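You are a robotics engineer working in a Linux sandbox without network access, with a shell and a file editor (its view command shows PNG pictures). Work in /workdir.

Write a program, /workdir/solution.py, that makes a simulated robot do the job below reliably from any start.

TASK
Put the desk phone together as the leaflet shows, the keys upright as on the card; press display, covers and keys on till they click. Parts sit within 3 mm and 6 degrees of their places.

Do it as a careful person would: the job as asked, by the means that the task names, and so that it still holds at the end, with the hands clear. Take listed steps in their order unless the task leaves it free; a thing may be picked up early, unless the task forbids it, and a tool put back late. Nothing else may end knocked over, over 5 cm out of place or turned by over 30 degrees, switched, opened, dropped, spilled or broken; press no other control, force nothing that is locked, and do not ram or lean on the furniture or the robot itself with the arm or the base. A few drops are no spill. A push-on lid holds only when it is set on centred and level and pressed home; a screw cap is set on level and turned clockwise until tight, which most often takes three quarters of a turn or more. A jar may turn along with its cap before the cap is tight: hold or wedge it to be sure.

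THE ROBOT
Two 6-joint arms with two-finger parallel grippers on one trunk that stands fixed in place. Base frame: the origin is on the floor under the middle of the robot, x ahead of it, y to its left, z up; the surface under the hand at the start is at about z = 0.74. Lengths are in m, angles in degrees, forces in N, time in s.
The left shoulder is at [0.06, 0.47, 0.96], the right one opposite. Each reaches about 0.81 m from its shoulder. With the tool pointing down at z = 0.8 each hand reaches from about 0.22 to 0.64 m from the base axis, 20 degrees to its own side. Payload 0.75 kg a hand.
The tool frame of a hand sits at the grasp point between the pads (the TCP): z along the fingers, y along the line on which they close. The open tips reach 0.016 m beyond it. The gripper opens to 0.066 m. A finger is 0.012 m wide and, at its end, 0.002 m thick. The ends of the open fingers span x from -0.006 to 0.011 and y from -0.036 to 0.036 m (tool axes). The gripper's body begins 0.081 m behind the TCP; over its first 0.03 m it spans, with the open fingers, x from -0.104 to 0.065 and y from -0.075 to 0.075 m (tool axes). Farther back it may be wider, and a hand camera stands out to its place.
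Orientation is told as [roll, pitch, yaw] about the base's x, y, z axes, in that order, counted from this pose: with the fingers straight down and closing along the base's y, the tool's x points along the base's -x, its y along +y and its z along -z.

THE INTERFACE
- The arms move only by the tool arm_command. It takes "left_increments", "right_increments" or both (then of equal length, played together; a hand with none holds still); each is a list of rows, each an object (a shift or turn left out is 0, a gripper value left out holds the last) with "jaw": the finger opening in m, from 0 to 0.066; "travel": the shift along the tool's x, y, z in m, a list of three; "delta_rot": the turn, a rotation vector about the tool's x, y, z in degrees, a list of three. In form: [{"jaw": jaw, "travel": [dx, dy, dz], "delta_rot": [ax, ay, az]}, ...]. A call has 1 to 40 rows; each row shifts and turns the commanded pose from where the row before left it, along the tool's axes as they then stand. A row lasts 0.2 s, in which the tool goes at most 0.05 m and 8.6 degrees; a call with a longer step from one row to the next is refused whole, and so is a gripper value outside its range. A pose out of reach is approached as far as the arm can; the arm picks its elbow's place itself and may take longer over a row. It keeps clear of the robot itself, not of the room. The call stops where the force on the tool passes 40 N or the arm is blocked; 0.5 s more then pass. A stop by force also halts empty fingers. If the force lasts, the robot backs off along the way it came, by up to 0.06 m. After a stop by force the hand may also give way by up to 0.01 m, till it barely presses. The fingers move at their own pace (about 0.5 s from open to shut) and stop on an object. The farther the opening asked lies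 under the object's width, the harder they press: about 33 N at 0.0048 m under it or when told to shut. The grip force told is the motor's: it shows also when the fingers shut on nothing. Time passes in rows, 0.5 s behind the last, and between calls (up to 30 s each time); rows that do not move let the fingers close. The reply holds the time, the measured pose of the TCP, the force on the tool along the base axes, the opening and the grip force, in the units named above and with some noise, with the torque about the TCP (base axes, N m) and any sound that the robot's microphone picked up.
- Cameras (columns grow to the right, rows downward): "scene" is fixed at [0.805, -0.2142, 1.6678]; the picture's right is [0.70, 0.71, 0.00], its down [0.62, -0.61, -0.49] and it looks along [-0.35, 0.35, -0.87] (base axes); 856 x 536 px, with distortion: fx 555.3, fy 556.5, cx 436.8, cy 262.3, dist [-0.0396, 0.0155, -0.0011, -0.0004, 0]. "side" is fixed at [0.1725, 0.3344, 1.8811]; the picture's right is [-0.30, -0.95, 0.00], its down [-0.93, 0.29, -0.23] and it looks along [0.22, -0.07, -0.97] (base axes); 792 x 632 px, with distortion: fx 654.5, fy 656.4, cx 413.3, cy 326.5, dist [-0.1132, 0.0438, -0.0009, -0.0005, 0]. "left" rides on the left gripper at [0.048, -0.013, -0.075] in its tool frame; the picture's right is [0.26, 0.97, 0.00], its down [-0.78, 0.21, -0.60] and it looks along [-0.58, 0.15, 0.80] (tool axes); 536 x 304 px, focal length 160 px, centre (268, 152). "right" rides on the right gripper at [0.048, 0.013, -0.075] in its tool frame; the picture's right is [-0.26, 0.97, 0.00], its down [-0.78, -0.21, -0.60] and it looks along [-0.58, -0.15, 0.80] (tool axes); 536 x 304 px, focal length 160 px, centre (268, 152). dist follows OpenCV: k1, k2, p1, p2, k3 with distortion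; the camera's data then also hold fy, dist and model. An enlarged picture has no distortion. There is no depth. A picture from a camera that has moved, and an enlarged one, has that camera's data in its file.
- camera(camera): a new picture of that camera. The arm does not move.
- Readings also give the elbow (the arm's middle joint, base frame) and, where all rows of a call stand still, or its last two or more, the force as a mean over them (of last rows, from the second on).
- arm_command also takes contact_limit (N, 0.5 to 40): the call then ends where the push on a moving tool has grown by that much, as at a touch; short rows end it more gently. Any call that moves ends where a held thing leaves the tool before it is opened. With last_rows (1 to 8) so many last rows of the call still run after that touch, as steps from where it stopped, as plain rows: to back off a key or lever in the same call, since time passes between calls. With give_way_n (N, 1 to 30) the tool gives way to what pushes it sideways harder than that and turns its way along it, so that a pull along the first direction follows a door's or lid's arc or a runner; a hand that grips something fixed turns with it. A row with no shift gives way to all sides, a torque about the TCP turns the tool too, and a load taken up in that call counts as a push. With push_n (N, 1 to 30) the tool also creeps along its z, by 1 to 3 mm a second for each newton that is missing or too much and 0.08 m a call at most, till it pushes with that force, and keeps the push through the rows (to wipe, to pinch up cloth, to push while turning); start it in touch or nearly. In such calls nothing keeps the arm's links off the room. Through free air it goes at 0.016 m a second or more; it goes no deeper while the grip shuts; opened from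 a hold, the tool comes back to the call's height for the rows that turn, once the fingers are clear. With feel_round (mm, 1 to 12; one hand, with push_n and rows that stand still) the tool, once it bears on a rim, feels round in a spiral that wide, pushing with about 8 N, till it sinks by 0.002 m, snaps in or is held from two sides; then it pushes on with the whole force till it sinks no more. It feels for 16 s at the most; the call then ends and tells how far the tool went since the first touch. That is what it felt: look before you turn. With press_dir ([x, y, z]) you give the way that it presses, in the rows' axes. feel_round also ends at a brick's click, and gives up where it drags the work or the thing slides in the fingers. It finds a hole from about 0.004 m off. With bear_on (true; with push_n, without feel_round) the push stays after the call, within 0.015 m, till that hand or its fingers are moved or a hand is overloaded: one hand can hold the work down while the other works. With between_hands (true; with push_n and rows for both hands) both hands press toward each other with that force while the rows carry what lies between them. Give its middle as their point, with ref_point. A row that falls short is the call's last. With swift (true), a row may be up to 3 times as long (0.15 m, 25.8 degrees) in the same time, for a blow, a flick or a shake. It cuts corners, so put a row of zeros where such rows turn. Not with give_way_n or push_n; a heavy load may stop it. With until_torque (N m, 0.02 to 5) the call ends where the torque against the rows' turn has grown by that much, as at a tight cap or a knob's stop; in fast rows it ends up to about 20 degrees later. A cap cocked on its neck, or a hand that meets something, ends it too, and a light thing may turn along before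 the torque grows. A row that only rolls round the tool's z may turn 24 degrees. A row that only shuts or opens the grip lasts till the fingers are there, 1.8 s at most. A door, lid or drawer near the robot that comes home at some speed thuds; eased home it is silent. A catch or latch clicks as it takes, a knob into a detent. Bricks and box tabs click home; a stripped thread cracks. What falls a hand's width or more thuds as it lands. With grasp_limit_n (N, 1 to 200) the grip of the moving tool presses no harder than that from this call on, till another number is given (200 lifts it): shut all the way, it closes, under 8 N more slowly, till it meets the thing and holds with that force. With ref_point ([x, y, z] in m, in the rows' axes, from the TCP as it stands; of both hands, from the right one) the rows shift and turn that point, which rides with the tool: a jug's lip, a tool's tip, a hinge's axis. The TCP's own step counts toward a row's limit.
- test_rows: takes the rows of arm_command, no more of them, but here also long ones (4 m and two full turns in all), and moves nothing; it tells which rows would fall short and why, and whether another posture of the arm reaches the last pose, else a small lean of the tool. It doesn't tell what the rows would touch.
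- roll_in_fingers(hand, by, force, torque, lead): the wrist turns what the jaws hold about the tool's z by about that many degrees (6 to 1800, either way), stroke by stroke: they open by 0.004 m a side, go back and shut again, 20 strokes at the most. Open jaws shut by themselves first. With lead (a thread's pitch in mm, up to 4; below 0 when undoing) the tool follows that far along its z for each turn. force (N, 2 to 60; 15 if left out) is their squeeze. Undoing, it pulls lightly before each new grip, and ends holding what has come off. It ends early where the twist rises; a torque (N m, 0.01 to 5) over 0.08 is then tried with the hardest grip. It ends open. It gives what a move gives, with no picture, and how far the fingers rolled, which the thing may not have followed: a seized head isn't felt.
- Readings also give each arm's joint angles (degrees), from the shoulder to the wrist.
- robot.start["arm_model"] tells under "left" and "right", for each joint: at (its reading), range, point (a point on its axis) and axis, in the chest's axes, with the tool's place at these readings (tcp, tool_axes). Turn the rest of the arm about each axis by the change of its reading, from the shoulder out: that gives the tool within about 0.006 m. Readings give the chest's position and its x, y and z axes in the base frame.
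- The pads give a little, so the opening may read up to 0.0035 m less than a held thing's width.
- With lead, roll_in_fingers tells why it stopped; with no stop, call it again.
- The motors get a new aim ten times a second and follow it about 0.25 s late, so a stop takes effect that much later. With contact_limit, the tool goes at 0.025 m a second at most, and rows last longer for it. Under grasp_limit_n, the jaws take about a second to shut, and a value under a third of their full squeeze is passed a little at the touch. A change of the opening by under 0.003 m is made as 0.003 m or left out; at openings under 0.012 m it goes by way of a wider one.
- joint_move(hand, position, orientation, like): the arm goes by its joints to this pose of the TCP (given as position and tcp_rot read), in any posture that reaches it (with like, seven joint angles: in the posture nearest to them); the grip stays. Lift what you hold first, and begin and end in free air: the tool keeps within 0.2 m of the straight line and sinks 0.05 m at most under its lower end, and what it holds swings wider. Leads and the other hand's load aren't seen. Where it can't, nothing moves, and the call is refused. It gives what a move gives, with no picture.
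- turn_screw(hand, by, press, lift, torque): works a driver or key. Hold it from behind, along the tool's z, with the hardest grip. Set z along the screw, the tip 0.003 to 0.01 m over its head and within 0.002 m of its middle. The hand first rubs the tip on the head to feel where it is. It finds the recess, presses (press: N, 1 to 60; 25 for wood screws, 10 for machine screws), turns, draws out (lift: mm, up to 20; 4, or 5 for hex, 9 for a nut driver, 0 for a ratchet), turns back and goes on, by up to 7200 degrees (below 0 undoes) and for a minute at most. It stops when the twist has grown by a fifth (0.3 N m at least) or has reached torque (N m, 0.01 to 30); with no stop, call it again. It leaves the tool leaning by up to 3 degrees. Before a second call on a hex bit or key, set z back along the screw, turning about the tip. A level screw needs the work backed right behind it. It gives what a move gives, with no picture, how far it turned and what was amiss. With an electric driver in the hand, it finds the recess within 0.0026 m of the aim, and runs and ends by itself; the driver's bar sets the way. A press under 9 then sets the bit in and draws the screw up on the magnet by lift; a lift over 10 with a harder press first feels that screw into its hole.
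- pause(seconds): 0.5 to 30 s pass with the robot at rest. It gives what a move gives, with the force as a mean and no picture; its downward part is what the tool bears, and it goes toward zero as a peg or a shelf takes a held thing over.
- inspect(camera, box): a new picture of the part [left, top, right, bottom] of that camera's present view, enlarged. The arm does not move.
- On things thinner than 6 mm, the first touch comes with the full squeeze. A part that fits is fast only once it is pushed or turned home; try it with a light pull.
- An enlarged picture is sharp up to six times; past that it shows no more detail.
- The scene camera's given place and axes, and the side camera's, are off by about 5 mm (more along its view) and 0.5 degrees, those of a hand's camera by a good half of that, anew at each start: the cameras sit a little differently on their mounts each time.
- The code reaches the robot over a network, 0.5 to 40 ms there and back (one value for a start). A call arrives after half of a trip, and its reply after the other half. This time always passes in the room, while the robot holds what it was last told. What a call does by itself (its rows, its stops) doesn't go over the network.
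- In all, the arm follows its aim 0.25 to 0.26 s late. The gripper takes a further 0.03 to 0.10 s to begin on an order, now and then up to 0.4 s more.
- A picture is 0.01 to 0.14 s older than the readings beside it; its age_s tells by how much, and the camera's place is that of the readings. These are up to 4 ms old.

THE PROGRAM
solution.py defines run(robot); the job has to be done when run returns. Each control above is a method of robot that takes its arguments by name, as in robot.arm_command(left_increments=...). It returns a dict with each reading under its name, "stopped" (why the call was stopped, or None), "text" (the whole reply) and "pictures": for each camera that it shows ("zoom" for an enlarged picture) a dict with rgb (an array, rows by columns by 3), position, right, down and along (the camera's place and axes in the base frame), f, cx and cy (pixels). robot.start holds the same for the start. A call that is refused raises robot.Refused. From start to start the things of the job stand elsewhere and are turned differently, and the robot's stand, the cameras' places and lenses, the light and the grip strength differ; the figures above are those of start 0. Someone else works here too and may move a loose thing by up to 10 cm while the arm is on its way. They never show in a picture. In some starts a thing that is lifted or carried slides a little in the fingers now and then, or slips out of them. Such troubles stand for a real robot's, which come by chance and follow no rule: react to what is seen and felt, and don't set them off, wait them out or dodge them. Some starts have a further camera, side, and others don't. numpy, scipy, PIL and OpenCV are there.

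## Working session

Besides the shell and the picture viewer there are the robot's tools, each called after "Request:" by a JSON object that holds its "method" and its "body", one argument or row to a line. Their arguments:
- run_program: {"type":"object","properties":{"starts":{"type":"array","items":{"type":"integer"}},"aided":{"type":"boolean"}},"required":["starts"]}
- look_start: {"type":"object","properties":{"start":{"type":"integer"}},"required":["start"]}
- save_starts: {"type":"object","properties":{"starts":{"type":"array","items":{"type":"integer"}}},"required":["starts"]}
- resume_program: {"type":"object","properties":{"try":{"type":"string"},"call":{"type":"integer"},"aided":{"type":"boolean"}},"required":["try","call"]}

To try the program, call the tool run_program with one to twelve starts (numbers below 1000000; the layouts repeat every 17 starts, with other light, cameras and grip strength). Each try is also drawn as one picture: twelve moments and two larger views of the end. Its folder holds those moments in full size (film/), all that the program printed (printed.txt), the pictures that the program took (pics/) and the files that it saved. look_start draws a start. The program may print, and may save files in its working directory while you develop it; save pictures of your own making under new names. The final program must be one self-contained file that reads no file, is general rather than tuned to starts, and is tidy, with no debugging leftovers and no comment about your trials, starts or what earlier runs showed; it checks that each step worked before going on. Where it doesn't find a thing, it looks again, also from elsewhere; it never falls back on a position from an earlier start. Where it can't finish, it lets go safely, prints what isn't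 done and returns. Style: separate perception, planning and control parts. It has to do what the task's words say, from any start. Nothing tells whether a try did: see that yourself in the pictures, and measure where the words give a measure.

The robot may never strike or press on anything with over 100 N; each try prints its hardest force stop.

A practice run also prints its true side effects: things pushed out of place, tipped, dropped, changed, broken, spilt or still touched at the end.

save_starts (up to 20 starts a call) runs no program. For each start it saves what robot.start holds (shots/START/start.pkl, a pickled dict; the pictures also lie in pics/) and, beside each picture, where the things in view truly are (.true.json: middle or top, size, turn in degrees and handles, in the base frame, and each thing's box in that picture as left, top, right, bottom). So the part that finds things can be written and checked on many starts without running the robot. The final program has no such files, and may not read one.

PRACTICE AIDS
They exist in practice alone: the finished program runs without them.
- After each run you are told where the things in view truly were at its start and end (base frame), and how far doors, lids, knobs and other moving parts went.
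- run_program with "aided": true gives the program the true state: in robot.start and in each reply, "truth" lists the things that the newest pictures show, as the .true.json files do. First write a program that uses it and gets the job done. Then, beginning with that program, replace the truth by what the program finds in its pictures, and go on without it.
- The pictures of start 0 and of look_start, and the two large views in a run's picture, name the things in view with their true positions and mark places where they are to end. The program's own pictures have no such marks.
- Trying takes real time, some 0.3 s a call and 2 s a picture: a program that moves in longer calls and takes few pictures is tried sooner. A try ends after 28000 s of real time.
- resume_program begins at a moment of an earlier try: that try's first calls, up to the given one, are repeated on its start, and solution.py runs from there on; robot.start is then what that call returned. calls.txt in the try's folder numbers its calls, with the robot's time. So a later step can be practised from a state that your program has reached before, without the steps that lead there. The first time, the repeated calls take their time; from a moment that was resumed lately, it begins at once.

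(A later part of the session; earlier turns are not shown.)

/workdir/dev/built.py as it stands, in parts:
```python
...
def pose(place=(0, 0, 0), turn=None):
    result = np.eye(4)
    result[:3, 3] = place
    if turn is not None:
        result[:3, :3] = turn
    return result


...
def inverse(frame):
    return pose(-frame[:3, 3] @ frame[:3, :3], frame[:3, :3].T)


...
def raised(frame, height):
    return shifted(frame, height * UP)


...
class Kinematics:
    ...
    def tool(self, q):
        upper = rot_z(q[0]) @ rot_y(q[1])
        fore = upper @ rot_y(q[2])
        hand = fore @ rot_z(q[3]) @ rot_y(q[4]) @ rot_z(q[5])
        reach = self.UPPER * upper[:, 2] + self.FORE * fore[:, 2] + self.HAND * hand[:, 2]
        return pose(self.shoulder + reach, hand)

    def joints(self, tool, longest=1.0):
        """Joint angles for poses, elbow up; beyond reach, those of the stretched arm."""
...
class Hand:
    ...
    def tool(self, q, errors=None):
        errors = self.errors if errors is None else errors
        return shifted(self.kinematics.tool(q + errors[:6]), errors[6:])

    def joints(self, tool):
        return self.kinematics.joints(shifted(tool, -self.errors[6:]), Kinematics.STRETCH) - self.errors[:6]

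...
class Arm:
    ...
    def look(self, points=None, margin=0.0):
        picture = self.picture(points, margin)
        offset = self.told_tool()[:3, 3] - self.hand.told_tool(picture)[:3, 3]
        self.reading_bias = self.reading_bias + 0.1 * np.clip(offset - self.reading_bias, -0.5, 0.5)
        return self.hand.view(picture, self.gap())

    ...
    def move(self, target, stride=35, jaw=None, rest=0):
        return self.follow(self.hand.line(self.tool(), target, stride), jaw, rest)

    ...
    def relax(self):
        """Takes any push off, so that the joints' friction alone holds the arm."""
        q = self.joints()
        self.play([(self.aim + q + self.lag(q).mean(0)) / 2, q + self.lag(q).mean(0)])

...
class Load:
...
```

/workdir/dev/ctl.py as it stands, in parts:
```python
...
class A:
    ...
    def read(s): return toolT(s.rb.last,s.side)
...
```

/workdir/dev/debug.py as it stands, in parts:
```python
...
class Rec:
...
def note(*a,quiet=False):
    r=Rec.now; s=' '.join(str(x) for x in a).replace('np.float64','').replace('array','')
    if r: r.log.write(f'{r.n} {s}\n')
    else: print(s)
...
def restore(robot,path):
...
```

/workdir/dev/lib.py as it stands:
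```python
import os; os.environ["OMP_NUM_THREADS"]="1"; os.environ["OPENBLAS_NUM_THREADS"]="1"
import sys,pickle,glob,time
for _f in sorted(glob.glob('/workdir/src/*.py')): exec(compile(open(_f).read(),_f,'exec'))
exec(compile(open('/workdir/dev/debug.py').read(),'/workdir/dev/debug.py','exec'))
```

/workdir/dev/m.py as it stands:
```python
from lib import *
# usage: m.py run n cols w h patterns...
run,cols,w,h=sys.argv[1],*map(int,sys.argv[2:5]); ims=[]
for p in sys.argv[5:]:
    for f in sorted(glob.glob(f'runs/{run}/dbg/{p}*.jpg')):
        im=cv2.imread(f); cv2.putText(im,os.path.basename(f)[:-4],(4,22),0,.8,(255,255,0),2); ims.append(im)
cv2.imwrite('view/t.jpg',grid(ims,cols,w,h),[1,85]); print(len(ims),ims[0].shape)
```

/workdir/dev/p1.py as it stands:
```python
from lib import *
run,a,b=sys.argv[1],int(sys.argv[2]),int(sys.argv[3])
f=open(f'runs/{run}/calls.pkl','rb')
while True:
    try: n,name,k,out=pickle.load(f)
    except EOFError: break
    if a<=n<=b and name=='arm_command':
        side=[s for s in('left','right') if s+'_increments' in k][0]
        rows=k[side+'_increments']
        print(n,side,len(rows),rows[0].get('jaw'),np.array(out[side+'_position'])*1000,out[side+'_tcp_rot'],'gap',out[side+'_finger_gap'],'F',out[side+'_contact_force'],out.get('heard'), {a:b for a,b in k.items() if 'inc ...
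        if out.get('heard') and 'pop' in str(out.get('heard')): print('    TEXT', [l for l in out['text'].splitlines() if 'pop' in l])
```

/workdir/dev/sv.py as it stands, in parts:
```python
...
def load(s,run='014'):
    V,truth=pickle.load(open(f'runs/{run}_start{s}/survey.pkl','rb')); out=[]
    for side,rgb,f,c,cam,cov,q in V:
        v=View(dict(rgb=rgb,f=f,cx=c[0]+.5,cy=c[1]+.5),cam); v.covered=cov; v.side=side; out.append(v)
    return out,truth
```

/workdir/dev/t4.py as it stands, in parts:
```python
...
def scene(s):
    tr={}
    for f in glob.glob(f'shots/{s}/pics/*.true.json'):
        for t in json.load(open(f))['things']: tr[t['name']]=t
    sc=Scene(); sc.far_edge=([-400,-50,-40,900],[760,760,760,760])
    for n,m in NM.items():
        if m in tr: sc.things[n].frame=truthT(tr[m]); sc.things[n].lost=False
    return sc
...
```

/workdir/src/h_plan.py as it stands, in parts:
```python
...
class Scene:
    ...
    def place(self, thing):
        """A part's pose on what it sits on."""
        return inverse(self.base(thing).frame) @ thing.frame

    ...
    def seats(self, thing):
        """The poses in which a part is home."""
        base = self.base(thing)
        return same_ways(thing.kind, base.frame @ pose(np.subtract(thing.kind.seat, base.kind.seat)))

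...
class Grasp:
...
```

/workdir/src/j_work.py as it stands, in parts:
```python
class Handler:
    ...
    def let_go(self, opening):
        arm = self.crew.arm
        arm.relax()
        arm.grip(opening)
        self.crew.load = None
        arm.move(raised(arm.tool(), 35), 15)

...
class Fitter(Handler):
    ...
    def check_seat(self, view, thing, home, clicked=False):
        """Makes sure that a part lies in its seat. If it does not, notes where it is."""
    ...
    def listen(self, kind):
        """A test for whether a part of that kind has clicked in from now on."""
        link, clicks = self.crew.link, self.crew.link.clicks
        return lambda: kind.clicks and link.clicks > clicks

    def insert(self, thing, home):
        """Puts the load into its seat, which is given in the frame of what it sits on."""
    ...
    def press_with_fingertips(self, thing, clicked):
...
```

```bash
cd /workdir; python3 dev/m.py 037_start55 2 640 380 0541_phone 0548 0563 0564; cat dev/debug.py | head -90; grep -hE "pushes" runs/037*/log.txt runs/025*/log.txt | grep False | cut -c1-100
```

```text
4 (304, 536, 3)
import os,sys,pickle,glob,time
cv2.setNumThreads(1)
np.set_printoptions(precision=1,suppress=True,linewidth=220)
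NM={'tub':'phone tub','board':'circuit board','keypad cover':'keypad cover','cradle cover':'cradle cover','handset':'spare handset','display':'phone display','speaker':'phone speaker','plunger':'hook plunger'}
NM.update({'key '+a:b+' keycap' for a,b in zip('123456789*0#','one two three four five six seven eight nine star zero pound'.split())})
SH={NM[k]:v.shape for k,v in KINDS.items() if k!='key'}
def truthT(t): return flat_pose(t['centre'][0]*1000,t['centre'][1]*1000,740,t['yaw']*DEG)
def down(x,y,z,yaw=0): return pose((x,y,z),rot_z(yaw*DEG)@FINGERS_DOWN)
def draw(view,bodies,screens=(),k=1):
    im=(255*(view.rgb[:,:,::-1]/255.)**.7).astype(np.uint8).copy()
    im[view.covered]=im[view.covered]//2+np.uint8([60,0,0])
    if k!=1: im=cv2.resize(im,None,fx=k,fy=k,interpolation=cv2.INTER_CUBIC)
    P,A,W,*_=visible_edges(view,bodies,screens) if bodies else ([],[],[])
    if len(P):
        for (u,v),w in zip((view.pixels(P)+.5)*k-.5,W): cv2.circle(im,(int(u*8),int(v*8)),6,(0,0,255) if w>.6 else (0,255,255),-1,cv2.LINE_AA,3)
    return im
def grid(ims,n,w,h):
    o=[]
    for im in ims:
        k=min(w/im.shape[1],h/im.shape[0]); im=cv2.resize(im,None,fx=k,fy=k,interpolation=cv2.INTER_AREA); z=np.zeros((h,w,3),np.uint8); z[:im.shape[0],:im.shape[1]]=im[:h,:w]; o.append(z)
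    while len(o)%n: o.append(np.zeros_like(o[0]))
    return np.vstack([np.hstack(o[i:i+n]) for i in range(0,len(o),n)])
class Rec:
    now=None
    def __init__(s,robot): s.r=robot; s.start=robot.start; s.Refused=robot.Refused; s.n=0; s.t=0; s.truth={t['name']:t for t in robot.start.get('truth',[])}; Rec.now=s; s.log=open('log.txt','w',buffering=1); s.calls=open('calls.pkl','wb')
    def __getattr__(s,n):
        def f(**k):
            try: out=getattr(s.r,n)(**k)
            except s.Refused as e: note('!! REFUSED',n,str(e)[:300]); raise
            s.n+=1; s.t=out.get('time_s',s.t); pickle.dump((s.n,n,k,{a:b for a,b in out.items() if a not in('pictures','truth')}),s.calls); s.calls.flush()
            s.truth.update({t['name']:t for t in out.get('truth',[])})
            for l in out['text'].split('\n'):
                if any(w in l.lower() for w in('sound','heard','click','thud','stopped','out of reach')): note('  !',l[:170])
            return out
        return f
def note(*a,quiet=False):
    r=Rec.now; s=' '.join(str(x) for x in a).replace('np.float64','').replace('array','')
    if r: r.log.write(f'{r.n} {s}\n')
    else: print(s)
def st(v): return '[%.1f %.1f %.1f|%.1f %.1f %.1f]'%(*v[:3],*(v[3:]/DEG))
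def off(T,goal): return st(step_from(inverse(goal)@T,np.zeros(3)))
def step_text(m,p): return st(step_from(m,p))
def describe(plan):
    z=plan.grasp.tool[:3,:3]; return 'w%g lean %.0f at %s yaw %.0f'%(plan.grasp.width,np.arcsin(z[2,0])/DEG,plan.start[:2,3].round(),yaw_of((plan.start@plan.grasp.tool)[:3,:3]@FINGERS_DOWN)/DEG)
def truly(thing):
    tr=Rec.now.truth; a,b=tr.get(NM[thing.name]),tr.get('phone tub')
    if not a or not b: return ''
    p=carry(inverse(truthT(b)),np.array(a['centre'])*1000)
    return 'TRUE %s yaw %.0f tilt %s z %s'%(p[:2],wrap((a['yaw']-b['yaw'])*DEG)/DEG,a.get('tilt'),np.array(a['foot_top_z'])*1000-740)
def shown(what,view,bodies,*more,screens=()):
    more=list(more)
    if more and isinstance(more[-1],Kind):
        kind=more.pop(); T=more.pop(); tr=[t for n,t in Rec.now.truth.items() if n==NM.get(kind.name) or (kind.name=='key' and 'keycap' in n)]
        t=min(tr,key=lambda t:norm((truthT(t)-T)[:2,3]),default=None); more.append(T[:3,3].round())
        if t and norm((truthT(t)-T)[:2,3])<25: more+=[t['name'],'d',(T-truthT(t))[:3,3],'yaw %.0f'%(wrap(yaw_of(T)-t['yaw']*DEG)/DEG)]
    note(what,*more); os.makedirs('dbg',exist_ok=True); n=Rec.now.n; name='dbg/%04d_%s'%(n,what.split()[0])
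    cv2.imwrite(name+'.jpg',draw(view,bodies,screens),[1,85])
    shapes={id(k.shape):n for n,k in {**KINDS,**PARTS}.items()}
    pickle.dump(dict(png=cv2.imencode('.jpg',view.rgb,[1,97])[1],f=view.f,centre=view.centre,camera=view.camera,tool=view.tool,covered=np.packbits(view.covered),bodies=[(shapes[id(s)],f) for s,f in bodies],screens=[(shapes[id(s)],f) for s,f in screens]),open(name+'.pkl','wb'))
def load_shown(path):
    d=pickle.load(open(path,'rb')); rgb=cv2.imdecode(d['png'],1); v=View(dict(rgb=rgb,f=d['f'],cx=d['centre'][0]+.5,cy=d['centre'][1]+.5),d['camera']); v.tool=d['tool']
    v.covered=np.unpackbits(d['covered'])[:v.covered.size].reshape(v.covered.shape)>0
    K={**KINDS,**PARTS}; v.names=[n for n,f in d['bodies']]
    return v,[(K[n].shape,f) for n,f in d['bodies']],[(K[n].shape,f) for n,f in d['screens']]
def keep_face(ink,label,score):
    if Rec.now: os.makedirs('faces',exist_ok=True); cv2.imwrite('faces/%s_%04d_%03d.png'%(label.replace('*','s').replace('#','p'),Rec.now.n,score*1000),(ink*255).astype(np.uint8))
def checkpoint(name,crew):
    r=Rec.now; sc=crew.scene
    arms={s:{k:(v if k!='hand' else (v.mount,v.errors)) for k,v in a.__dict__.items() if k!='link'} for s,a in crew.arms.items()}
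    os.makedirs('ck',exist_ok=True)
    if not os.path.exists('ck/map.pk'): pickle.dump(sc.map.__dict__,open('ck/map.pk','wb'))
    pickle.dump(dict(arms=arms,truth=r.truth,n=r.n,working=crew.working,things=[(t.name,t.frame,t.lost,t.fitted) for t in sc.things.values()],fell=[t.name for t in sc.things.values() if t.fell],far=sc.far_edge,sounds=(crew.link.clicks,crew.link.pops),
        readings={k:v for k,v in crew.link.readings.items() if k not in('pictures',)}),open('ck/'+name.replace(' ','_').replace('*','s').replace('#','p')+'.ck','wb')); note('== checkpoint',name,'t=%.0f'%r.t)
def restore(robot,path):
    d=pickle.load(open(path,'rb')); r=Rec(robot) if robot else None
    if r: r.truth=d['truth']; r.n=d['n']
    else: r=type('R',(),{})()
    r.start={**d['readings'],'pictures':{s:a['lens'] for s,a in d['arms'].items()}}; job=Job(r); crew=job.crew
    for s,a in d['arms'].items():
        arm=crew.arms[s]; arm.hand.mount,arm.hand.errors=a.pop('hand'); arm.__dict__.update(a)
    crew.working=d['working']; sc=crew.scene; sc.far_edge=d['far']
    sc.map=TableMap.__new__(TableMap); sc.map.__dict__.update(pickle.load(open(os.path.dirname(path)+'/map.pk','rb')))
    for n,f,lost,fit in d['things']: t=sc.things[n]; t.frame,t.lost,t.fitted,t.fell=f,lost,fit,n in d.get("fell",())
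    crew.link.clicks,crew.link.pops=d.get('sounds',(sum(t.kind.clicks for t in sc.phone()),0))
    return job

def summary(job):
    r=Rec.now; L=open('log.txt').read()
    print('calls',r.n,'t=%.0f'%r.t,'feel',L.count('  feel'),'fingertips',L.count('  fingertips'),'relays',L.count('set down'),'cpu %.0f'%time.process_time(),'snaps',job.crew.link.clicks,'pops',job.crew.link.pops,'BUG'*('BUG' in L))
def wrap(angle): return (angle + np.pi) % (2 * np.pi) - np.pi
822   pushes 8 [ 3.5 -2.3 34.4] False
1075   pushes 8 [ 4.9 -2.1 36.1] False
1094   pushes 9 [ 9.3 -4.4 36.6] False
1112   pushes 9 [ 0.7 -1.3 37. ] False
1143   pushes 10 [ 6.8 -3.6 36.8] False
1160   pushes 9 [ 2.9 -1.8 33.7] False
1179   pushes 9 [ 7.4 -5.5 37.7] False
1197   pushes 10 [ 5.3 -4.  36.3] False
1216   pushes 9 [ 4.4 -2.  37.7] False
1233   pushes 9 [ 3.  -2.8 36.3] False
1250   pushes 8 [ 8.3 -5.1 34.3] False
1269   pushes 9 [ 6.3 -4.  33.9] False
1287   pushes 8 [ 4.2 -0.8  1.9] False
559   pushes 11 [ 2.8 -2.2 34.5] False
1525   pushes 7 [ 4.3 -1.4 34.3] False
1543   pushes 9 [ 3.2 -0.9 36.5] False
1560   pushes 8 [ 7.2 -3.  37.9] False
1578   pushes 8 [ 6.5 -2.1 37.1] False
1595   pushes 9 [ 3.8 -1.9 35.5] False
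1612   pushes 8 [ 3.3 -2.  35.8] False
1629   pushes 8 [-1.  -1.7  1.1] False
1649   pushes 8 [ 4.6 -1.  39.9] False
1681   pushes 9 [ 6.8 -1.1 37.8] False
1700   pushes 9 [ 3.3  0.3 35.7] False
1716   pushes 8 [ 6.9 -3.1 35.4] False
1732   pushes 8 [ 4.7 -1.3 36.1] False
1748   pushes 8 [ 5.1 -0.9 34. ] False
1765   pushes 8 [ 5.1 -0.6 35.2] False
1784   pushes 9 [ 0.4 -0.4 -0.1] False
1802   pushes 8 [ 3.9 -0.8 33.8] False
1835   pushes 11 [ 5.6 -1.7 20.3] False
274   pushes 7 [14.1 -7.5 31.3] False
292   pushes 7 [ 6.9 -5.6 32.8] False
308   pushes 7 [10.9 -3.8 33.4] False
325   pushes 8 [12.7 -7.4 34.7] False
896   pushes 9 [-2.5 -1.9 32.2] False
845   pushes 8 [11.5 14.9 31.8] False
617   pushes 9 [-0.6 -0.3  4.5] False
562   pushes 9 [ 5.1 -0.7 30.1] False
```

View /workdir/view/t.jpg

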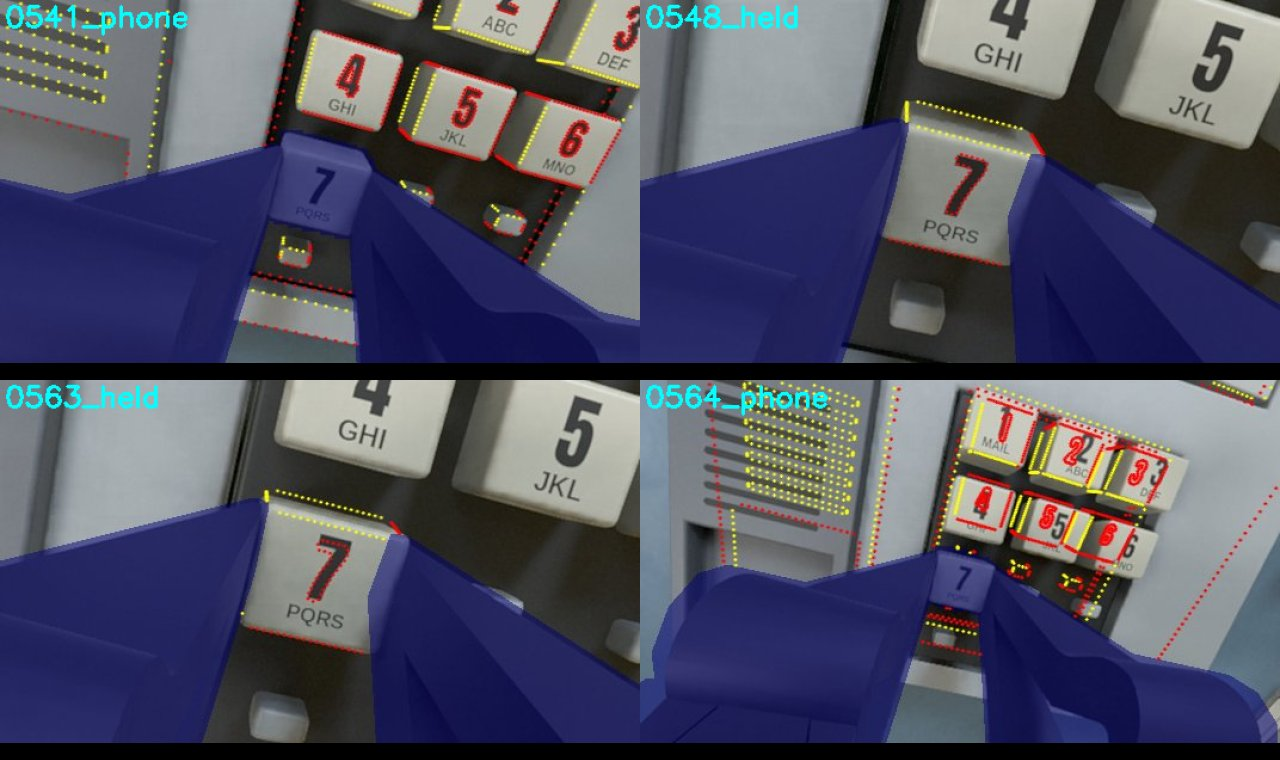

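```bash
cd /workdir; cat > dev/k1.py <<'EOF'
from lib import *
import re,collections
D=collections.defaultdict(list)
for f in sorted(sum((glob.glob('runs/%s_*/log.txt'%r) for r in sys.argv[1:]),[])):
    run=f.split('/')[1]; L=open(f).read().split('\n'); name=None
    calls={}
    g=open(f'runs/{run}/calls.pkl','rb')
    while True:
        try: n,nm,k,out=pickle.load(g)
        except EOFError: break
        calls[n]=(nm,k,out)
    tips=False; loose=False
    for i,l in enumerate(L):
        m=re.match(r'\d+ PLAN (.*?) (left|right) ',l)
        if m: name,side=m[1],m[2]; tips=False; loose=False
        if 'LOOSE' in l: loose=True
        m=re.match(r'\d+ +fingertips (\w+)',l)
        if m: tips=True; side=m[1]
        m=re.match(r'(\d+) +pushes (\d+) \[(.*?)\] (\w+)',l)
        if m and not loose and name!='tub':
            n,c=int(m[1]),int(m[2])
            if c==0: D[PARTS[name].name,tips,'feel'].append(0); continue
            ns=[j for j in range(n-c,n+1) if calls[j][0]=='arm_command']
            F=[calls[j][2][side+'_contact_force'][2] for j in ns]; Z=[calls[j][2][side+'_position'][2]*1000 for j in ns]
            D[PARTS[name].name,tips,m[4]].append((round(max(F)),round(Z[0]-Z[-1],1),run[:3]+run[9:],n))
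for k,v in sorted(D.items()):
    if k[2]=='feel': print(k,len(v)); continue
    v.sort(); print(k,len(v),'F',[e[0] for e in v]); print('     dz',sorted(e[1] for e in v)[::max(len(v)//15,1)], v[-5:] )
EOF
python3 dev/k1.py 024 025 037
```

```text
('cradle cover', False, 'False') 1 F [31]
     dz [0.8] [(31, 0.8, '02539', 274)]
('cradle cover', False, 'True') 23 F [13, 14, 15, 15, 16, 17, 17, 17, 18, 18, 18, 19, 19, 20, 20, 20, 20, 20, 21, 21, 21, 24, 29]
     dz [0.0, 0.0, 0.6, 0.9, 0.9, 0.9, 0.9, 1.0, 1.0, 1.0, 1.0, 1.0, 1.0, 1.1, 1.1, 1.2, 1.2, 1.3, 1.4, 1.5, 1.5, 1.6, 3.6] [(21, 0.9, '03752', 265), (21, 1.0, '03753', 383), (21, 1.1, '02545', 266), (24, 1.0, '02435', 359), (29, 3.6, '02547', 266)]
('cradle cover', True, 'False') 3 F [33, 33, 35]
     dz [0.2, 0.4, 0.4] [(33, 0.2, '02539', 292), (33, 0.4, '02539', 308), (35, 0.4, '02539', 325)]
('cradle cover', True, 'True') 1 F [16]
     dz [1.2] [(16, 1.2, '03749', 357)]
('display', False, 'True') 23 F [18, 18, 18, 18, 18, 20, 20, 20, 21, 21, 21, 21, 22, 22, 22, 23, 23, 23, 23, 24, 25, 25, 26]
     dz [0.0, 0.8, 0.8, 0.9, 0.9, 0.9, 1.1, 1.1, 1.1, 1.1, 1.1, 1.1, 1.2, 1.3, 1.4, 1.5, 1.5, 1.6, 1.7, 1.8, 1.9, 6.3, 6.7] [(23, 6.7, '02541', 263), (24, 0.9, '02543', 248), (25, 0.9, '02544', 222), (25, 1.8, '03753', 348), (26, 1.7, '03758', 268)]
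('display', False, 'feel') 1
('key', False, 'False') 7 F [22, 30, 31, 32, 32, 33, 34]
     dz [0.6, 0.7, 1.6, 1.6, 3.6, 4.8, 10.2] [(31, 0.6, '02546', 617), (32, 1.6, '02544', 845), (32, 4.8, '02539', 896), (33, 0.7, '02435', 812), (34, 3.6, '03755', 559)]
('key', False, 'True') 241 F [8, 8, 9, 10, 10, 10, 10, 10, 10, 11, 11, 11, 11, 11, 11, 12, 12, 12, 12, 12, 12, 12, 12, 12, 12, 12, 12, 12, 12, 12, 12, 13, 13, 13, 13, 13, 13, 13, 13, 13, 13, 13, 13, 13, 13, 13, 13, 13, 13, 13, 13, 13, 13, 13, 13, 13, 13, 13, 13, 13, 13, 13, 13, 13, 14, 14, 14, 14, 14, 14, 14, 14, 14, 14, 14, 14, 14, 14, 14, 14, 14, 14, 14, 14, 14, 14, 14, 14, 14, 14, 14, 14, 14, 14, 14, 14, 14, 14, 14, 14, 14, 14, 14, 14, 14, 14, 15, 15, 15, 15, 15, 15, 15, 15, 15, 15, 15, 15, 15, 15, 15, 15, 15, 15, 15, 15, 15, 15, 15, 15, 15, 15, 15, 15, 15, 15, 15, 15, 15, 15, 15, 15, 15, 15, 15, 15, 16, 16, 16, 16, 16, 16, 16, 16, 16, 16, 16, 16, 16, 16, 16, 16, 16, 16, 16, 16, 16, 16, 16, 16, 16, 16, 16, 16, 16, 16, 16, 17, 17, 17, 17, 17, 17, 17, 17, 17, 17, 17, 17, 17, 17, 17, 17, 17, 17, 17, 17, 17, 17, 17, 17, 17, 17, 17, 17, 17, 18, 18, 18, 18, 18, 18, 18, 18, 18, 18, 18, 18, 18, 18, 18, 18, 19, 19, 19, 19, 20, 20, 20, 20, 20, 21, 22, 22, 22, 23, 23, 27, 28, 32, 33]
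     dz [0.0, 0.0, 0.0, 0.0, 0.8, 0.8, 0.9, 1.0, 1.1, 1.1, 1.2, 1.2, 1.3, 1.3, 1.4, 3.1] [(23, 1.6, '02438', 875), (27, 3.1, '03755', 1858), (28, 0.7, '02546', 750), (32, 2.7, '03749', 1041), (33, 0.8, '03749', 801)]
('key', False, 'feel') 33
('key', True, 'True') 1 F [18]
     dz [1.6] [(18, 1.6, '02435', 829)]
('keypad cover', True, 'True') 24 F [16, 18, 18, 19, 19, 19, 19, 20, 20, 20, 20, 21, 21, 21, 21, 22, 22, 22, 23, 23, 23, 23, 24, 24]
     dz [0.9, 1.1, 1.1, 1.1, 1.2, 1.2, 1.2, 1.2, 1.3, 1.3, 1.3, 1.3, 1.4, 1.5, 1.5, 1.5, 1.5, 1.5, 1.5, 1.6, 1.8, 1.9, 2.4, 3.0] [(23, 1.2, '02545', 316), (23, 1.3, '03751', 372), (23, 1.5, '02548', 292), (24, 1.2, '02437', 427), (24, 1.8, '02542', 311)]
```

```bash
cd /workdir; show(){ echo "=== $1 $2"; awk -v a=$(($2-22)) -v b=$(($2+$3)) '$1>=a && $1<=b' runs/$1/log.txt | grep -E "lined up|down|sunk|pushes|feel|heard|TROUBLE|SEAT|fingertips|can seat|PLAN" | cut -c1-170; }; show 025_start46 617 22; show 025_start44 845 22; show 025_start39 896 22; show 024_start35 812 22; show 025_start46 750 3;  show 037_start49 801 3; python3 - <<'EOF'
import re,glob
for f in sorted(glob.glob('/workdir/runs/02[45]_*/log.txt')):
    for l in open(f):
        if 'pushes' in l and 'False' in l: print(f[14:26],l.strip())
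EOF
```

```text
=== 025_start46 617
602   lined up [-0.7 -1.7 11.6|0.1 0.2 -0.1]
603     down [-0.3 -2.0 7.8|0.3 0.4 -0.2]
605   sunk [-0.7 -2.5 8.2|-0.3 0.2 0.1] height 8.2 TRUE [ 16.4 -45.6] yaw -1 tilt 1 z [32. 47.]
605   feel
607   sunk [1.1 -10.2 1.1|-2.3 1.2 -0.5] height 1.4 TRUE [ 18.  -56.7] yaw -1 tilt 2 z [25. 40.]
617   pushes 9 [-0.6 -0.3  4.5] False
622 SEAT key 8 0.33 [-3.6 3.8 0.6|0.7 0.6 0.3] TRUE [ 17.  -56.3] yaw 0 tilt 0 z [24. 39.]
622 SEAT key 8 0.83 [-0.2 -12.7 3.0|0.9 -0.7 0.4] TRUE [ 17.  -56.3] yaw 0 tilt 0 z [24. 39.]
622 TROUBLE the key 8 is not in its seat 
=== 025_start44 845
833   lined up [-0.0 2.6 11.1|0.3 0.8 -0.4]
834     down [0.1 3.2 7.2|0.4 0.7 -0.3]
835     down [-0.2 -0.8 1.8|-0.1 0.1 -0.0]
837   sunk [-1.8 1.2 1.5|0.3 -0.5 0.3] height 1.5 TRUE [ 39.4 -64. ] yaw -180 tilt 6 z [32. 49.]
845   pushes 8 [11.5 14.9 31.8] False
850 SEAT key # 0.46 [-8.1 -0.2 0.1|-0.2 -1.2 -0.3] TRUE [ 38.5 -65.1] yaw -180 tilt 32 z [24. 47.]
850 SEAT key # 0.67 [0.9 23.0 5.1|1.3 -5.7 -0.8] TRUE [ 38.5 -65.1] yaw -180 tilt 32 z [24. 47.]
850 TROUBLE the key # is not in its seat 
=== 025_start39 896
884   lined up [1.8 1.0 11.6|0.4 -0.6 -0.0]
885     down [1.2 -2.1 5.3|-0.3 -0.2 -0.3]
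887   sunk [0.9 -2.5 3.7|-0.3 -0.1 -0.3] height 3.7 TRUE [ 45.4 -70.5] yaw 0 tilt 11 z [32. 50.]
896   pushes 9 [-2.5 -1.9 32.2] False
901 SEAT key # 0.29 [1.4 -2.6 -0.3|0.4 0.1 1.0] TRUE [ 44.3 -72.4] yaw 8 tilt 41 z [24. 49.]
901 SEAT key # 0.65 [0.7 22.6 4.2|0.5 -1.3 0.1] TRUE [ 44.3 -72.4] yaw 8 tilt 41 z [24. 49.]
901 TROUBLE the key # is not in its seat 
917 PLAN key # left home cost 9.0 w19 lean 0 at [365. 175.] yaw 9
=== 024_start35 812
800   lined up [1.1 2.1 12.1|2.5 -1.3 0.6]
801     down [0.2 -0.0 5.8|1.6 -1.1 0.9]
802     down [-0.1 0.4 4.2|0.0 -0.2 0.0]
804   sunk [0.3 0.9 4.9|-0.6 0.0 -0.2] height 4.9 TRUE [ -9. -65.] yaw 0 tilt 1 z [29. 44.]
804   feel
806   sunk [-1.8 3.5 3.9|1.4 -1.0 -0.7] height 3.9 TRUE [-10. -66.] yaw 0 tilt 2 z [27. 43.]
812   pushes 6 [-2.5 -3.6 32.7] False
817 SEAT key * 0.84 [-0.6 -0.0 1.2|0.3 1.9 0.3] TRUE [-10. -66.] yaw 0 tilt 0 z [25. 40.]
825   fingertips left [0.2 -0.2 0.9|-0.0 -0.1 0.4]
829   ! heard: snap
829   pushes 4 [ 5.9 -4.1 18.3] True
831 PLAN key 0 left home cost 8.0 w19 lean 10 at [249.  92.] yaw -16
=== 025_start46 750
741   lined up [0.2 -0.0 6.8|-0.3 0.1 -0.3]
742     down [0.2 1.0 3.3|-0.1 0.1 -0.2]
744   sunk [-1.9 -2.0 2.5|-0.8 0.1 -0.1] height 2.5 TRUE [-10.2 -66.8] yaw -180 tilt 1 z [25. 41.]
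750   ! heard: snap
750   pushes 6 [10.6 -5.4 28.4] True
751   ! heard: pop
752   ! heard: pop
=== 037_start49 801
781     can seat: deeper 1.5 clear 0.4
785   lined up [-0.9 1.1 10.7|0.8 0.4 -0.4]
786     down [0.0 -0.8 7.3|0.1 0.1 -0.4]
788   sunk [-1.2 -0.0 7.6|0.2 0.2 0.2] height 7.6 TRUE [-10.2 -43.2] yaw 0 tilt 1 z [31. 47.]
788   feel
790   sunk [-0.9 0.7 1.5|0.9 0.9 0.2] height 1.5 TRUE [ -9.2 -43.6] yaw 0 tilt 2 z [25. 41.]
801   ! heard: snap
801   pushes 11 [ 4.5 -0.4 32.7] True
802   ! heard: pop
024_start35/ 812   pushes 6 [-2.5 -3.6 32.7] False
025_start39/ 274   pushes 7 [14.1 -7.5 31.3] False
025_start39/ 292   pushes 7 [ 6.9 -5.6 32.8] False
025_start39/ 308   pushes 7 [10.9 -3.8 33.4] False
025_start39/ 325   pushes 8 [12.7 -7.4 34.7] False
025_start39/ 896   pushes 9 [-2.5 -1.9 32.2] False
025_start44/ 845   pushes 8 [11.5 14.9 31.8] False
025_start46/ 617   pushes 9 [-0.6 -0.3  4.5] False
025_start48/ 562   pushes 9 [ 5.1 -0.7 30.1] False
```

```bash
cd /workdir; cat dev/res.sh; cat >> dev/debug.py <<'EOF'

def restore_at(robot,run,ck,n):
    """State of a checkpoint, with the arms' aims carried on to call n."""
    job=restore(robot,f'/workdir/runs/{run}/ck/{ck}.ck'); crew=job.crew; r=Rec.now
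    f=open(f'/workdir/runs/{run}/calls.pkl','rb')
    while True:
        i,name,k,out=pickle.load(f)
        if i>n: break
        if i<=r.n: continue
        for s,arm in crew.arms.items():
            kin=arm.hand.kinematics
            if s+'_increments' in k:
                T=kin.tool(arm.aim)
                for row in k[s+'_increments']: T=T@pose(np.array(row['travel'])*1000,rot(np.array(row.get('delta_rot',(0,0,0)))*DEG))
                arm.aim=kin.joints(T); crew.working=s
        if 'left_position' in out: crew.link.readings=out
        if 'feel_round' in k or out.get('stopped'): crew.arm.aim,crew.arm.astray=crew.arm.joints(),True
        if name=='joint_move': note('joint_move not replayed')
    r.n=n
    return job
def held_at(run,n): 
    d=pickle.load(open(f'/workdir/runs/{run}/dbg/%04d_held.pkl'%n,'rb')); return inverse(d['tool'])@d['bodies'][0][1]
EOF
cat > solution.py <<'EOF'
import sys; sys.path.insert(0,'/workdir/dev')
from lib import *
def run(robot):
    job=restore_at(robot,'037_start55','key_6',559); crew,scene,fitter=job.crew,job.scene,job.fitter
    key=scene.things['key 7']; held=held_at('037_start55',548)
    crew.load=Load(key,Grasp(inverse(held),19,19),held)
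    clicked=fitter.listen(key.kind)
    crew.arm.relax()
    key.frame=scene.seats(key)[0]
    fitter.let_go(24)
    crew.arm.move(raised(crew.arm.tool(), 30), jaw=Arm.OPEN, rest=1)
    fitter.check_seat(crew.arm.look(key.corners,35),key,scene.place(key))
    for _ in range(2):
        if not clicked(): fitter.press_with_fingertips(key,clicked)
    fitter.check_seat(crew.arm.look(key.corners,35),key,scene.place(key))
    print(open('log.txt').read())
EOF
```

```text
#!/bin/bash
# usage: res.sh ckpath ["extra python"]
cat > /workdir/solution.py <<F
import sys; sys.path.insert(0,'/workdir/dev')
from lib import *
def run(robot):
    job=restore(robot,'/workdir/runs/$1.ck'); crew,scene,planner,fitter=job.crew,job.scene,job.planner,job.fitter
    try:
        ${2:-job.assemble()}
    except Trouble as t: print('Giving up',t)
    job.finish(); summary(job)
F
```

Request:
{"method": "resume_program", "body": {
  "try": "037_start55",
  "call": 559,
  "aided": true
}}

```text
start 55: the program ran to its end; ended at 737 s after 42 calls; force stops 0; side effects: none; picture: runs/038_start55/film.png
truly, at the start (base frame, m): phone tub middle [0.436, 0.286, 0.752], turned 2.0 degrees; circuit board middle [0.337, 0.49, 0.751], turned -97.0 degrees; phone speaker middle [0.283, 0.33, 0.748], turned 14.0 degrees; hook plunger middle [0.264, 0.248, 0.757], turned 64.0 degrees; spare handset middle [0.571, 0.003, 0.758], turned -4.0 degrees; phone display middle [0.271, 0.148, 0.75], turned -96.0 degrees; cradle cover middle [0.339, 0.711, 0.749], turned 173.0 degrees; keypad cover middle [0.562, 0.583, 0.746], turned 0.0 degrees; eight keycap middle [0.51, -0.03, 0.747], turned 26.0 degrees; star keycap middle [0.511, 0.435, 0.747], turned -4.0 degrees; three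 keycap middle [0.44, 0.049, 0.747], turned -78.0 degrees; five keycap middle [0.305, -0.015, 0.747], turned -144.0 degrees; pound keycap middle [0.493, 0.12, 0.747], turned -21.0 degrees; one keycap middle [0.592, 0.154, 0.747], turned -132.0 degrees; seven keycap middle [0.438, -0.004, 0.747], turned 178.0 degrees; zero keycap middle [0.617, 0.297, 0.747], turned 47.0 degrees
truly, at the end (base frame, m): phone tub middle [0.421, 0.291, 0.752], turned -1.0 degrees; circuit board middle [0.45, 0.291, 0.76], turned -1.0 degrees; phone speaker middle [0.345, 0.264, 0.754], turned 42.0 degrees; hook plunger middle [0.345, 0.312, 0.763], turned -1.0 degrees; spare handset middle [0.571, 0.003, 0.758], turned -4.0 degrees; phone display middle [0.451, 0.346, 0.761], turned 179.0 degrees; cradle cover middle [0.345, 0.292, 0.768], turned -1.0 degrees; keypad cover middle [0.45, 0.291, 0.766], turned -1.0 degrees; eight keycap middle [0.51, -0.03, 0.747], turned 26.0 degrees; star keycap middle [0.511, 0.435, 0.747], turned -4.0 degrees; three keycap middle [0.464, 0.294, 0.772], turned -1.0 degrees; five keycap middle [0.438, 0.271, 0.772], turned -1.0 degrees; pound keycap middle [0.493, 0.12, 0.747], turned -21.0 degrees; one keycap middle [0.412, 0.294, 0.772], turned -2.0 degrees; seven keycap middle [0.412, 0.248, 0.772], turned -1.0 degrees; zero keycap middle [0.617, 0.297, 0.747], turned 47.0 degrees
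525 joint_move not replayed
565 phone 0.75 784 [-7.5 4.2 0.8|-0.2 0.1 -2.0]
565     group board 0.74 587 [0.0 0.1 -0.1|0.0 0.0 -0.1]
565     group tub 0.79 194 [-0.1 -0.1 -0.0|0.0 -0.0 -0.1]
565     play [0.3 -0.1 -0.0|0.0 0.0 0.1]
565 SEAT key 7 0.78 [-0.2 0.7 1.2|-0.2 0.1 -0.0] TRUE [ -8.2 -43.2] yaw 0 tilt 0 z [24. 39.]
569 phone 0.77 1036 [-0.6 0.4 0.7|-0.6 0.1 -0.1]
569     group board 0.77 810 [0.0 0.0 -0.0|-0.0 0.0 -0.0]
569     group tub 0.78 225 [-0.1 -0.1 -0.0|0.0 -0.0 0.0]
569     play [0.4 0.1 0.0|-0.0 0.0 0.0]
573   fingertips left [1.3 1.1 2.0|-0.2 0.4 -0.0]
581   pushes 8 [ 4.4 -2.8 36.8] False
585 phone 0.77 1027 [-0.0 0.3 0.5|-0.5 0.1 0.0]
585     group board 0.77 801 [0.0 -0.0 0.0|-0.0 0.0 -0.0]
585     group tub 0.79 224 [-0.0 0.0 -0.0|0.0 -0.0 0.0]
585     play [0.4 0.1 -0.0|-0.0 0.0 0.0]
590   fingertips left [1.1 -0.1 2.5|0.1 0.1 -0.2]
598   pushes 8 [ 3.9 -3.4 38.7] False
601 phone 0.77 856 [0.1 0.3 1.4|-0.8 0.1 0.0]
601     group board 0.77 697 [-0.1 0.1 0.0|0.0 -0.0 -0.1]
601     group tub 0.78 159 [0.2 -0.1 -0.0|0.0 -0.0 -0.1]
601     play [0.2 0.2 0.1|0.0 -0.0 0.0]
601 SEAT key 7 0.84 [-0.7 0.2 1.7|0.2 -0.2 -0.5] TRUE [ -8.2 -43.2] yaw 0 tilt 0 z [24. 39.]
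```

```bash
cd /workdir; python3 - <<'EOF'
import pickle,glob,collections
C=collections.Counter()
for p in sorted(glob.glob('runs/0[23]*/calls.pkl')):
    f=open(p,'rb'); prev=None
    while True:
        try: n,name,k,out=pickle.load(f)
        except EOFError: break
        if out.get('heard') or 'heard' in out.get('text',''): C[name,prev,str(out.get('heard'))]+=1
        prev=name
for k,v in sorted(C.items(),key=lambda kv:-kv[1]): print(k,v)
f=open('runs/037_start55/calls.pkl','rb')
while True:
    n,name,k,out=pickle.load(f)
    if n in (547,548): print(n,name,list(out)); print(out['text'])
    if n>549: break
EOF
```

```text
('arm_command', 'arm_command', 'snap') 385
('arm_command', 'inspect', 'snap') 107
('arm_command', 'arm_command', 'pop') 9
('arm_command', 'arm_command', 'pop, pop') 1
('arm_command', 'arm_command', 'pop, thud') 1
547 arm_command ['stopped', 'text', 'time_s', 'left_position', 'left_tcp_rot', 'left_contact_force', 'left_torque', 'left_finger_gap', 'left_finger_force', 'left_joint angles', 'left_elbow', 'right_position', 'right_tcp_rot', 'right_contact_force', 'right_torque', 'right_finger_gap', 'right_finger_force', 'right_joint angles', 'right_elbow', "left joints allow a turn about the tool's z of", 'chest position', 'chest axes']
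time_s: 676.6
left_position: [0.4213, 0.2393, 0.7886]
left_tcp_rot: [0.5, 10.8, -90.6]
left_contact_force: [-1.4, -2.1, 15.7]
left_torque: [0.14, 0.2, 0.05]
left_finger_gap: 0.0182
left_finger_force: 25.3
left_joint angles: [36.8, 33.9, 0.0, 95.6, -10.8, 57.0, -47.5]
left_elbow: [0.234, 0.34, 1.1759]
right_position: [0.2527, -0.4041, 1.0033]
right_tcp_rot: [-0.9, 0.0, -1.4]
right_contact_force: [0.2, 0.4, -0.9]
right_torque: [0.0, 0.0, 0.01]
right_finger_gap: 0.0661
right_finger_force: 0.0
right_joint angles: [19.7, -28.6, 0.0, 127.9, -0.8, 81.0, 21.2]
right_elbow: [-0.0261, -0.501, 1.2521]
left joints allow a turn about the tool's z of: [120.0, -220.0]
chest position: [-0.0002, -0.0001, 0.9599]
chest axes: [[1.0, 0.0, 0.0003], [0.0, 1.0, 0.0001], [-0.0003, -0.0001, 1.0]]
548 inspect ['stopped', 'text', '3.94 times; it has an f, cx and cy of its own']
3.94 times; it has an f, cx and cy of its own
```

```bash
cd /workdir; awk '$1>=255 && $1<=375' runs/025_start39/log.txt | grep -E "lined up|down|sunk|pushes|feel|heard|TROUBLE|SEAT|fingertips|PLAN|grip" | cut -c1-150; python3 dev/p1.py 025_start39 262 274 | cut -c1-130;  echo; awk '$1>=545 && $1<=590' runs/025_start48/log.txt | grep -E "lined up|down|sunk|pushes|feel|heard|TROUBLE|SEAT|fingertips|PLAN|grip" | cut -c1-150
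cat > solution.py <<'EOF'
def run(robot):
    for i in range(4):
        r=robot.arm_command(left_increments=[{"travel":[0,0,0]}]*3)
        print(r['time_s'],r['left_position'],r['left_contact_force'],r.get('heard'))
EOF
```

```text
262   lined up [1.0 1.3 20.6|0.3 -0.2 -0.3]
263     down [-1.6 -1.5 13.5|-0.2 0.3 -0.4]
264     down [-0.5 -0.2 7.2|0.0 0.2 0.1]
265     down [0.7 1.9 3.6|0.2 0.1 0.3]
267   sunk [0.1 3.9 2.6|1.4 -0.2 -0.1] height 2.6 TRUE [-76.   2.] yaw 0 tilt 2 z [19. 43.]
274   pushes 7 [14.1 -7.5 31.3] False
279 SEAT cradle cover 0.79 [0.7 2.3 4.0|0.4 0.4 -0.0] TRUE [-76.   2.] yaw 0 tilt 2 z [19. 42.]
285   fingertips left [-0.9 -0.1 -0.6|0.1 -0.6 -0.1]
292   pushes 7 [ 6.9 -5.6 32.8] False
301   fingertips left [-0.9 -0.3 -0.5|-0.1 -0.5 -0.0]
308   pushes 7 [10.9 -3.8 33.4] False
317   fingertips left [-0.6 0.2 -0.4|-0.0 -0.4 0.1]
325   pushes 8 [12.7 -7.4 34.7] False
327 TROUBLE the cradle cover does not click in 
327 PLAN cradle cover left home cost 4.9 w58 lean 0 at [422. 294.] yaw 3
337 grip cradle cover open 66.0 [1.3 0.9 0.8] [-0.5  0.7  0.2] gap 57.2
342 set down left 2.4 [0.4 0.7 0.4|-0.1 0.1 -0.0]
347 SEAT speaker 0.8 [-0.2 0.0 -0.6|-0.2 1.2 -0.0] TRUE [-75.6 -29.1] yaw -163 tilt 0 z [ 6. 23.]
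349 SEAT plunger 0.78 [-0.3 -0.0 0.9|-0.0 0.3 -0.2] TRUE [-76.1  20. ] yaw -180 tilt 0 z [ 6. 41.]
349 PLAN cradle cover left home cost 4.6 w58 lean 0 at [432. 449.] yaw 90
356 grip cradle cover open 66.0 [ 0.9  0.1 -0.1] [ 0.1  0.  -0.1] gap 57.5
368   lined up [1.2 0.7 21.0|-0.5 -0.0 0.1]
369     down [0.8 -0.9 14.7|-1.2 0.3 0.1]
370     down [-0.8 -0.4 8.5|-0.1 0.2 -0.0]
371     down [-0.1 -0.4 3.6|-0.2 0.0 0.2]
372     down [0.0 0.1 0.7|0.0 -0.1 0.5]
374   sunk [0.1 0.4 0.7|0.0 -0.1 0.4] height 0.7 TRUE [-76.1  -0. ] yaw 0 tilt 0 z [20. 39.]
375   ! heard: snap
375   pushes 1 [-1.2 -1.8 12.8] True
262 left 1 None [429.6 294.2 803.7] [2.6, -1.6, -0.4] gap 0.0575 F [0.5, -0.7, 1.2] None {}
263 left 3 None [426.8 296.4 796.6] [3.1, -1.1, -0.6] gap 0.0575 F [0.2, 0.0, 1.7] None {}
264 left 3 None [428.  295.2 790.2] [2.9, -1.3, -0.1] gap 0.0575 F [-3.6, 3.2, 1.0] None {}
265 left 3 None [430.  294.1 786.6] [2.8, -1.5, 0.1] gap 0.0575 F [-6.3, 1.1, 3.8] None {}
266 left 3 None [431.4 294.8 785.5] [2.4, -1.9, -0.3] gap 0.0575 F [3.0, -1.7, 11.7] None {}
268 left 3 None [431.4 294.8 785.4] [2.3, -2.1, -0.3] gap 0.0575 F [3.3, -3.6, 17.2] None {}
269 left 3 None [431.3 294.8 785.3] [2.3, -2.1, -0.3] gap 0.0575 F [6.1, -3.7, 17.1] None {}
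270 left 3 None [431.3 294.6 784.8] [2.2, -2.2, -0.3] gap 0.0575 F [7.1, -3.7, 21.5] None {}
271 left 3 None [431.2 294.6 784.8] [2.1, -2.3, -0.3] gap 0.0575 F [10.6, -5.3, 22.0] None {}
272 left 3 None [431.  294.6 784.7] [2.0, -2.5, -0.3] gap 0.0575 F [13.1, -5.7, 23.9] None {}
273 left 3 None [431.  294.6 784.7] [2.0, -2.5, -0.3] gap 0.0575 F [13.1, -5.6, 30.0] None {}
274 left 3 None [430.8 294.7 784.6] [1.9, -2.5, -0.2] gap 0.0575 F [14.1, -7.5, 31.3] None {}

548   lined up [2.3 1.5 12.1|0.8 -0.8 0.3]
549     down [-0.4 -2.3 5.6|-0.2 0.1 0.4]
550     down [-0.2 0.1 2.7|0.2 -0.0 0.0]
552   sunk [0.4 0.6 2.6|0.2 -1.3 -0.0] height 2.6 TRUE [-10.7 -42.8] yaw -1 tilt 7 z [32. 49.]
562   pushes 9 [ 5.1 -0.7 30.1] False
567 SEAT key 7 0.6 [-8.1 -1.1 0.4|0.3 -0.7 0.0] TRUE [-12.8 -44.8] yaw -1 tilt 31 z [24. 48.]
567 TROUBLE the key 7 is not in its seat 
583 PLAN key 7 left home cost 7.5 w16 lean 0 at [453. 265.] yaw 92
```

Request:
{"method": "resume_program", "body": {
  "try": "037_start55",
  "call": 547
}}

```text
start 55: the program ran to its end; ended at 681 s after 4 calls; force stops 0; side effects: ph key seven is still touched; picture: runs/039_start55/film.png
truly, at the start (base frame, m): phone tub middle [0.436, 0.286, 0.752], turned 2.0 degrees; circuit board middle [0.337, 0.49, 0.751], turned -97.0 degrees; phone speaker middle [0.283, 0.33, 0.748], turned 14.0 degrees; hook plunger middle [0.264, 0.248, 0.757], turned 64.0 degrees; spare handset middle [0.571, 0.003, 0.758], turned -4.0 degrees; phone display middle [0.271, 0.148, 0.75], turned -96.0 degrees; cradle cover middle [0.339, 0.711, 0.749], turned 173.0 degrees; keypad cover middle [0.562, 0.583, 0.746], turned 0.0 degrees; eight keycap middle [0.51, -0.03, 0.747], turned 26.0 degrees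; star keycap middle [0.511, 0.435, 0.747], turned -4.0 degrees; three keycap middle [0.44, 0.049, 0.747], turned -78.0 degrees; five keycap middle [0.305, -0.015, 0.747], turned -144.0 degrees; pound keycap middle [0.493, 0.12, 0.747], turned -21.0 degrees; one keycap middle [0.592, 0.154, 0.747], turned -132.0 degrees; seven keycap middle [0.438, -0.004, 0.747], turned 178.0 degrees; zero keycap middle [0.617, 0.297, 0.747], turned 47.0 degrees
truly, at the end (base frame, m): phone tub middle [0.427, 0.289, 0.752], turned 1.0 degrees; circuit board middle [0.457, 0.289, 0.76], turned 2.0 degrees; phone speaker middle [0.352, 0.259, 0.754], turned 44.0 degrees; hook plunger middle [0.351, 0.307, 0.763], turned 1.0 degrees; spare handset middle [0.571, 0.003, 0.758], turned -4.0 degrees; phone display middle [0.455, 0.344, 0.761], turned -179.0 degrees; cradle cover middle [0.351, 0.287, 0.768], turned 1.0 degrees; keypad cover middle [0.456, 0.29, 0.766], turned 1.0 degrees; eight keycap middle [0.51, -0.03, 0.747], turned 26.0 degrees; star keycap middle [0.511, 0.435, 0.747], turned -4.0 degrees; three keycap middle [0.471, 0.292, 0.772], turned 2.0 degrees; five keycap middle [0.445, 0.268, 0.772], turned 1.0 degrees; pound keycap middle [0.493, 0.12, 0.747], turned -21.0 degrees; one keycap middle [0.419, 0.291, 0.772], turned 0.0 degrees; seven keycap middle [0.42, 0.245, 0.772], turned 1.0 degrees; zero keycap middle [0.617, 0.297, 0.747], turned 47.0 degrees
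677.7 [0.421, 0.2394, 0.7878] [-1.0, -1.1, 11.8] snap
678.8 [0.421, 0.2394, 0.7878] [0.0, -0.4, 11.8] None
680.0 [0.421, 0.2394, 0.7878] [-0.5, -0.1, 12.2] None
681.1 [0.421, 0.2394, 0.7878] [-0.5, -1.1, 11.7] None
```

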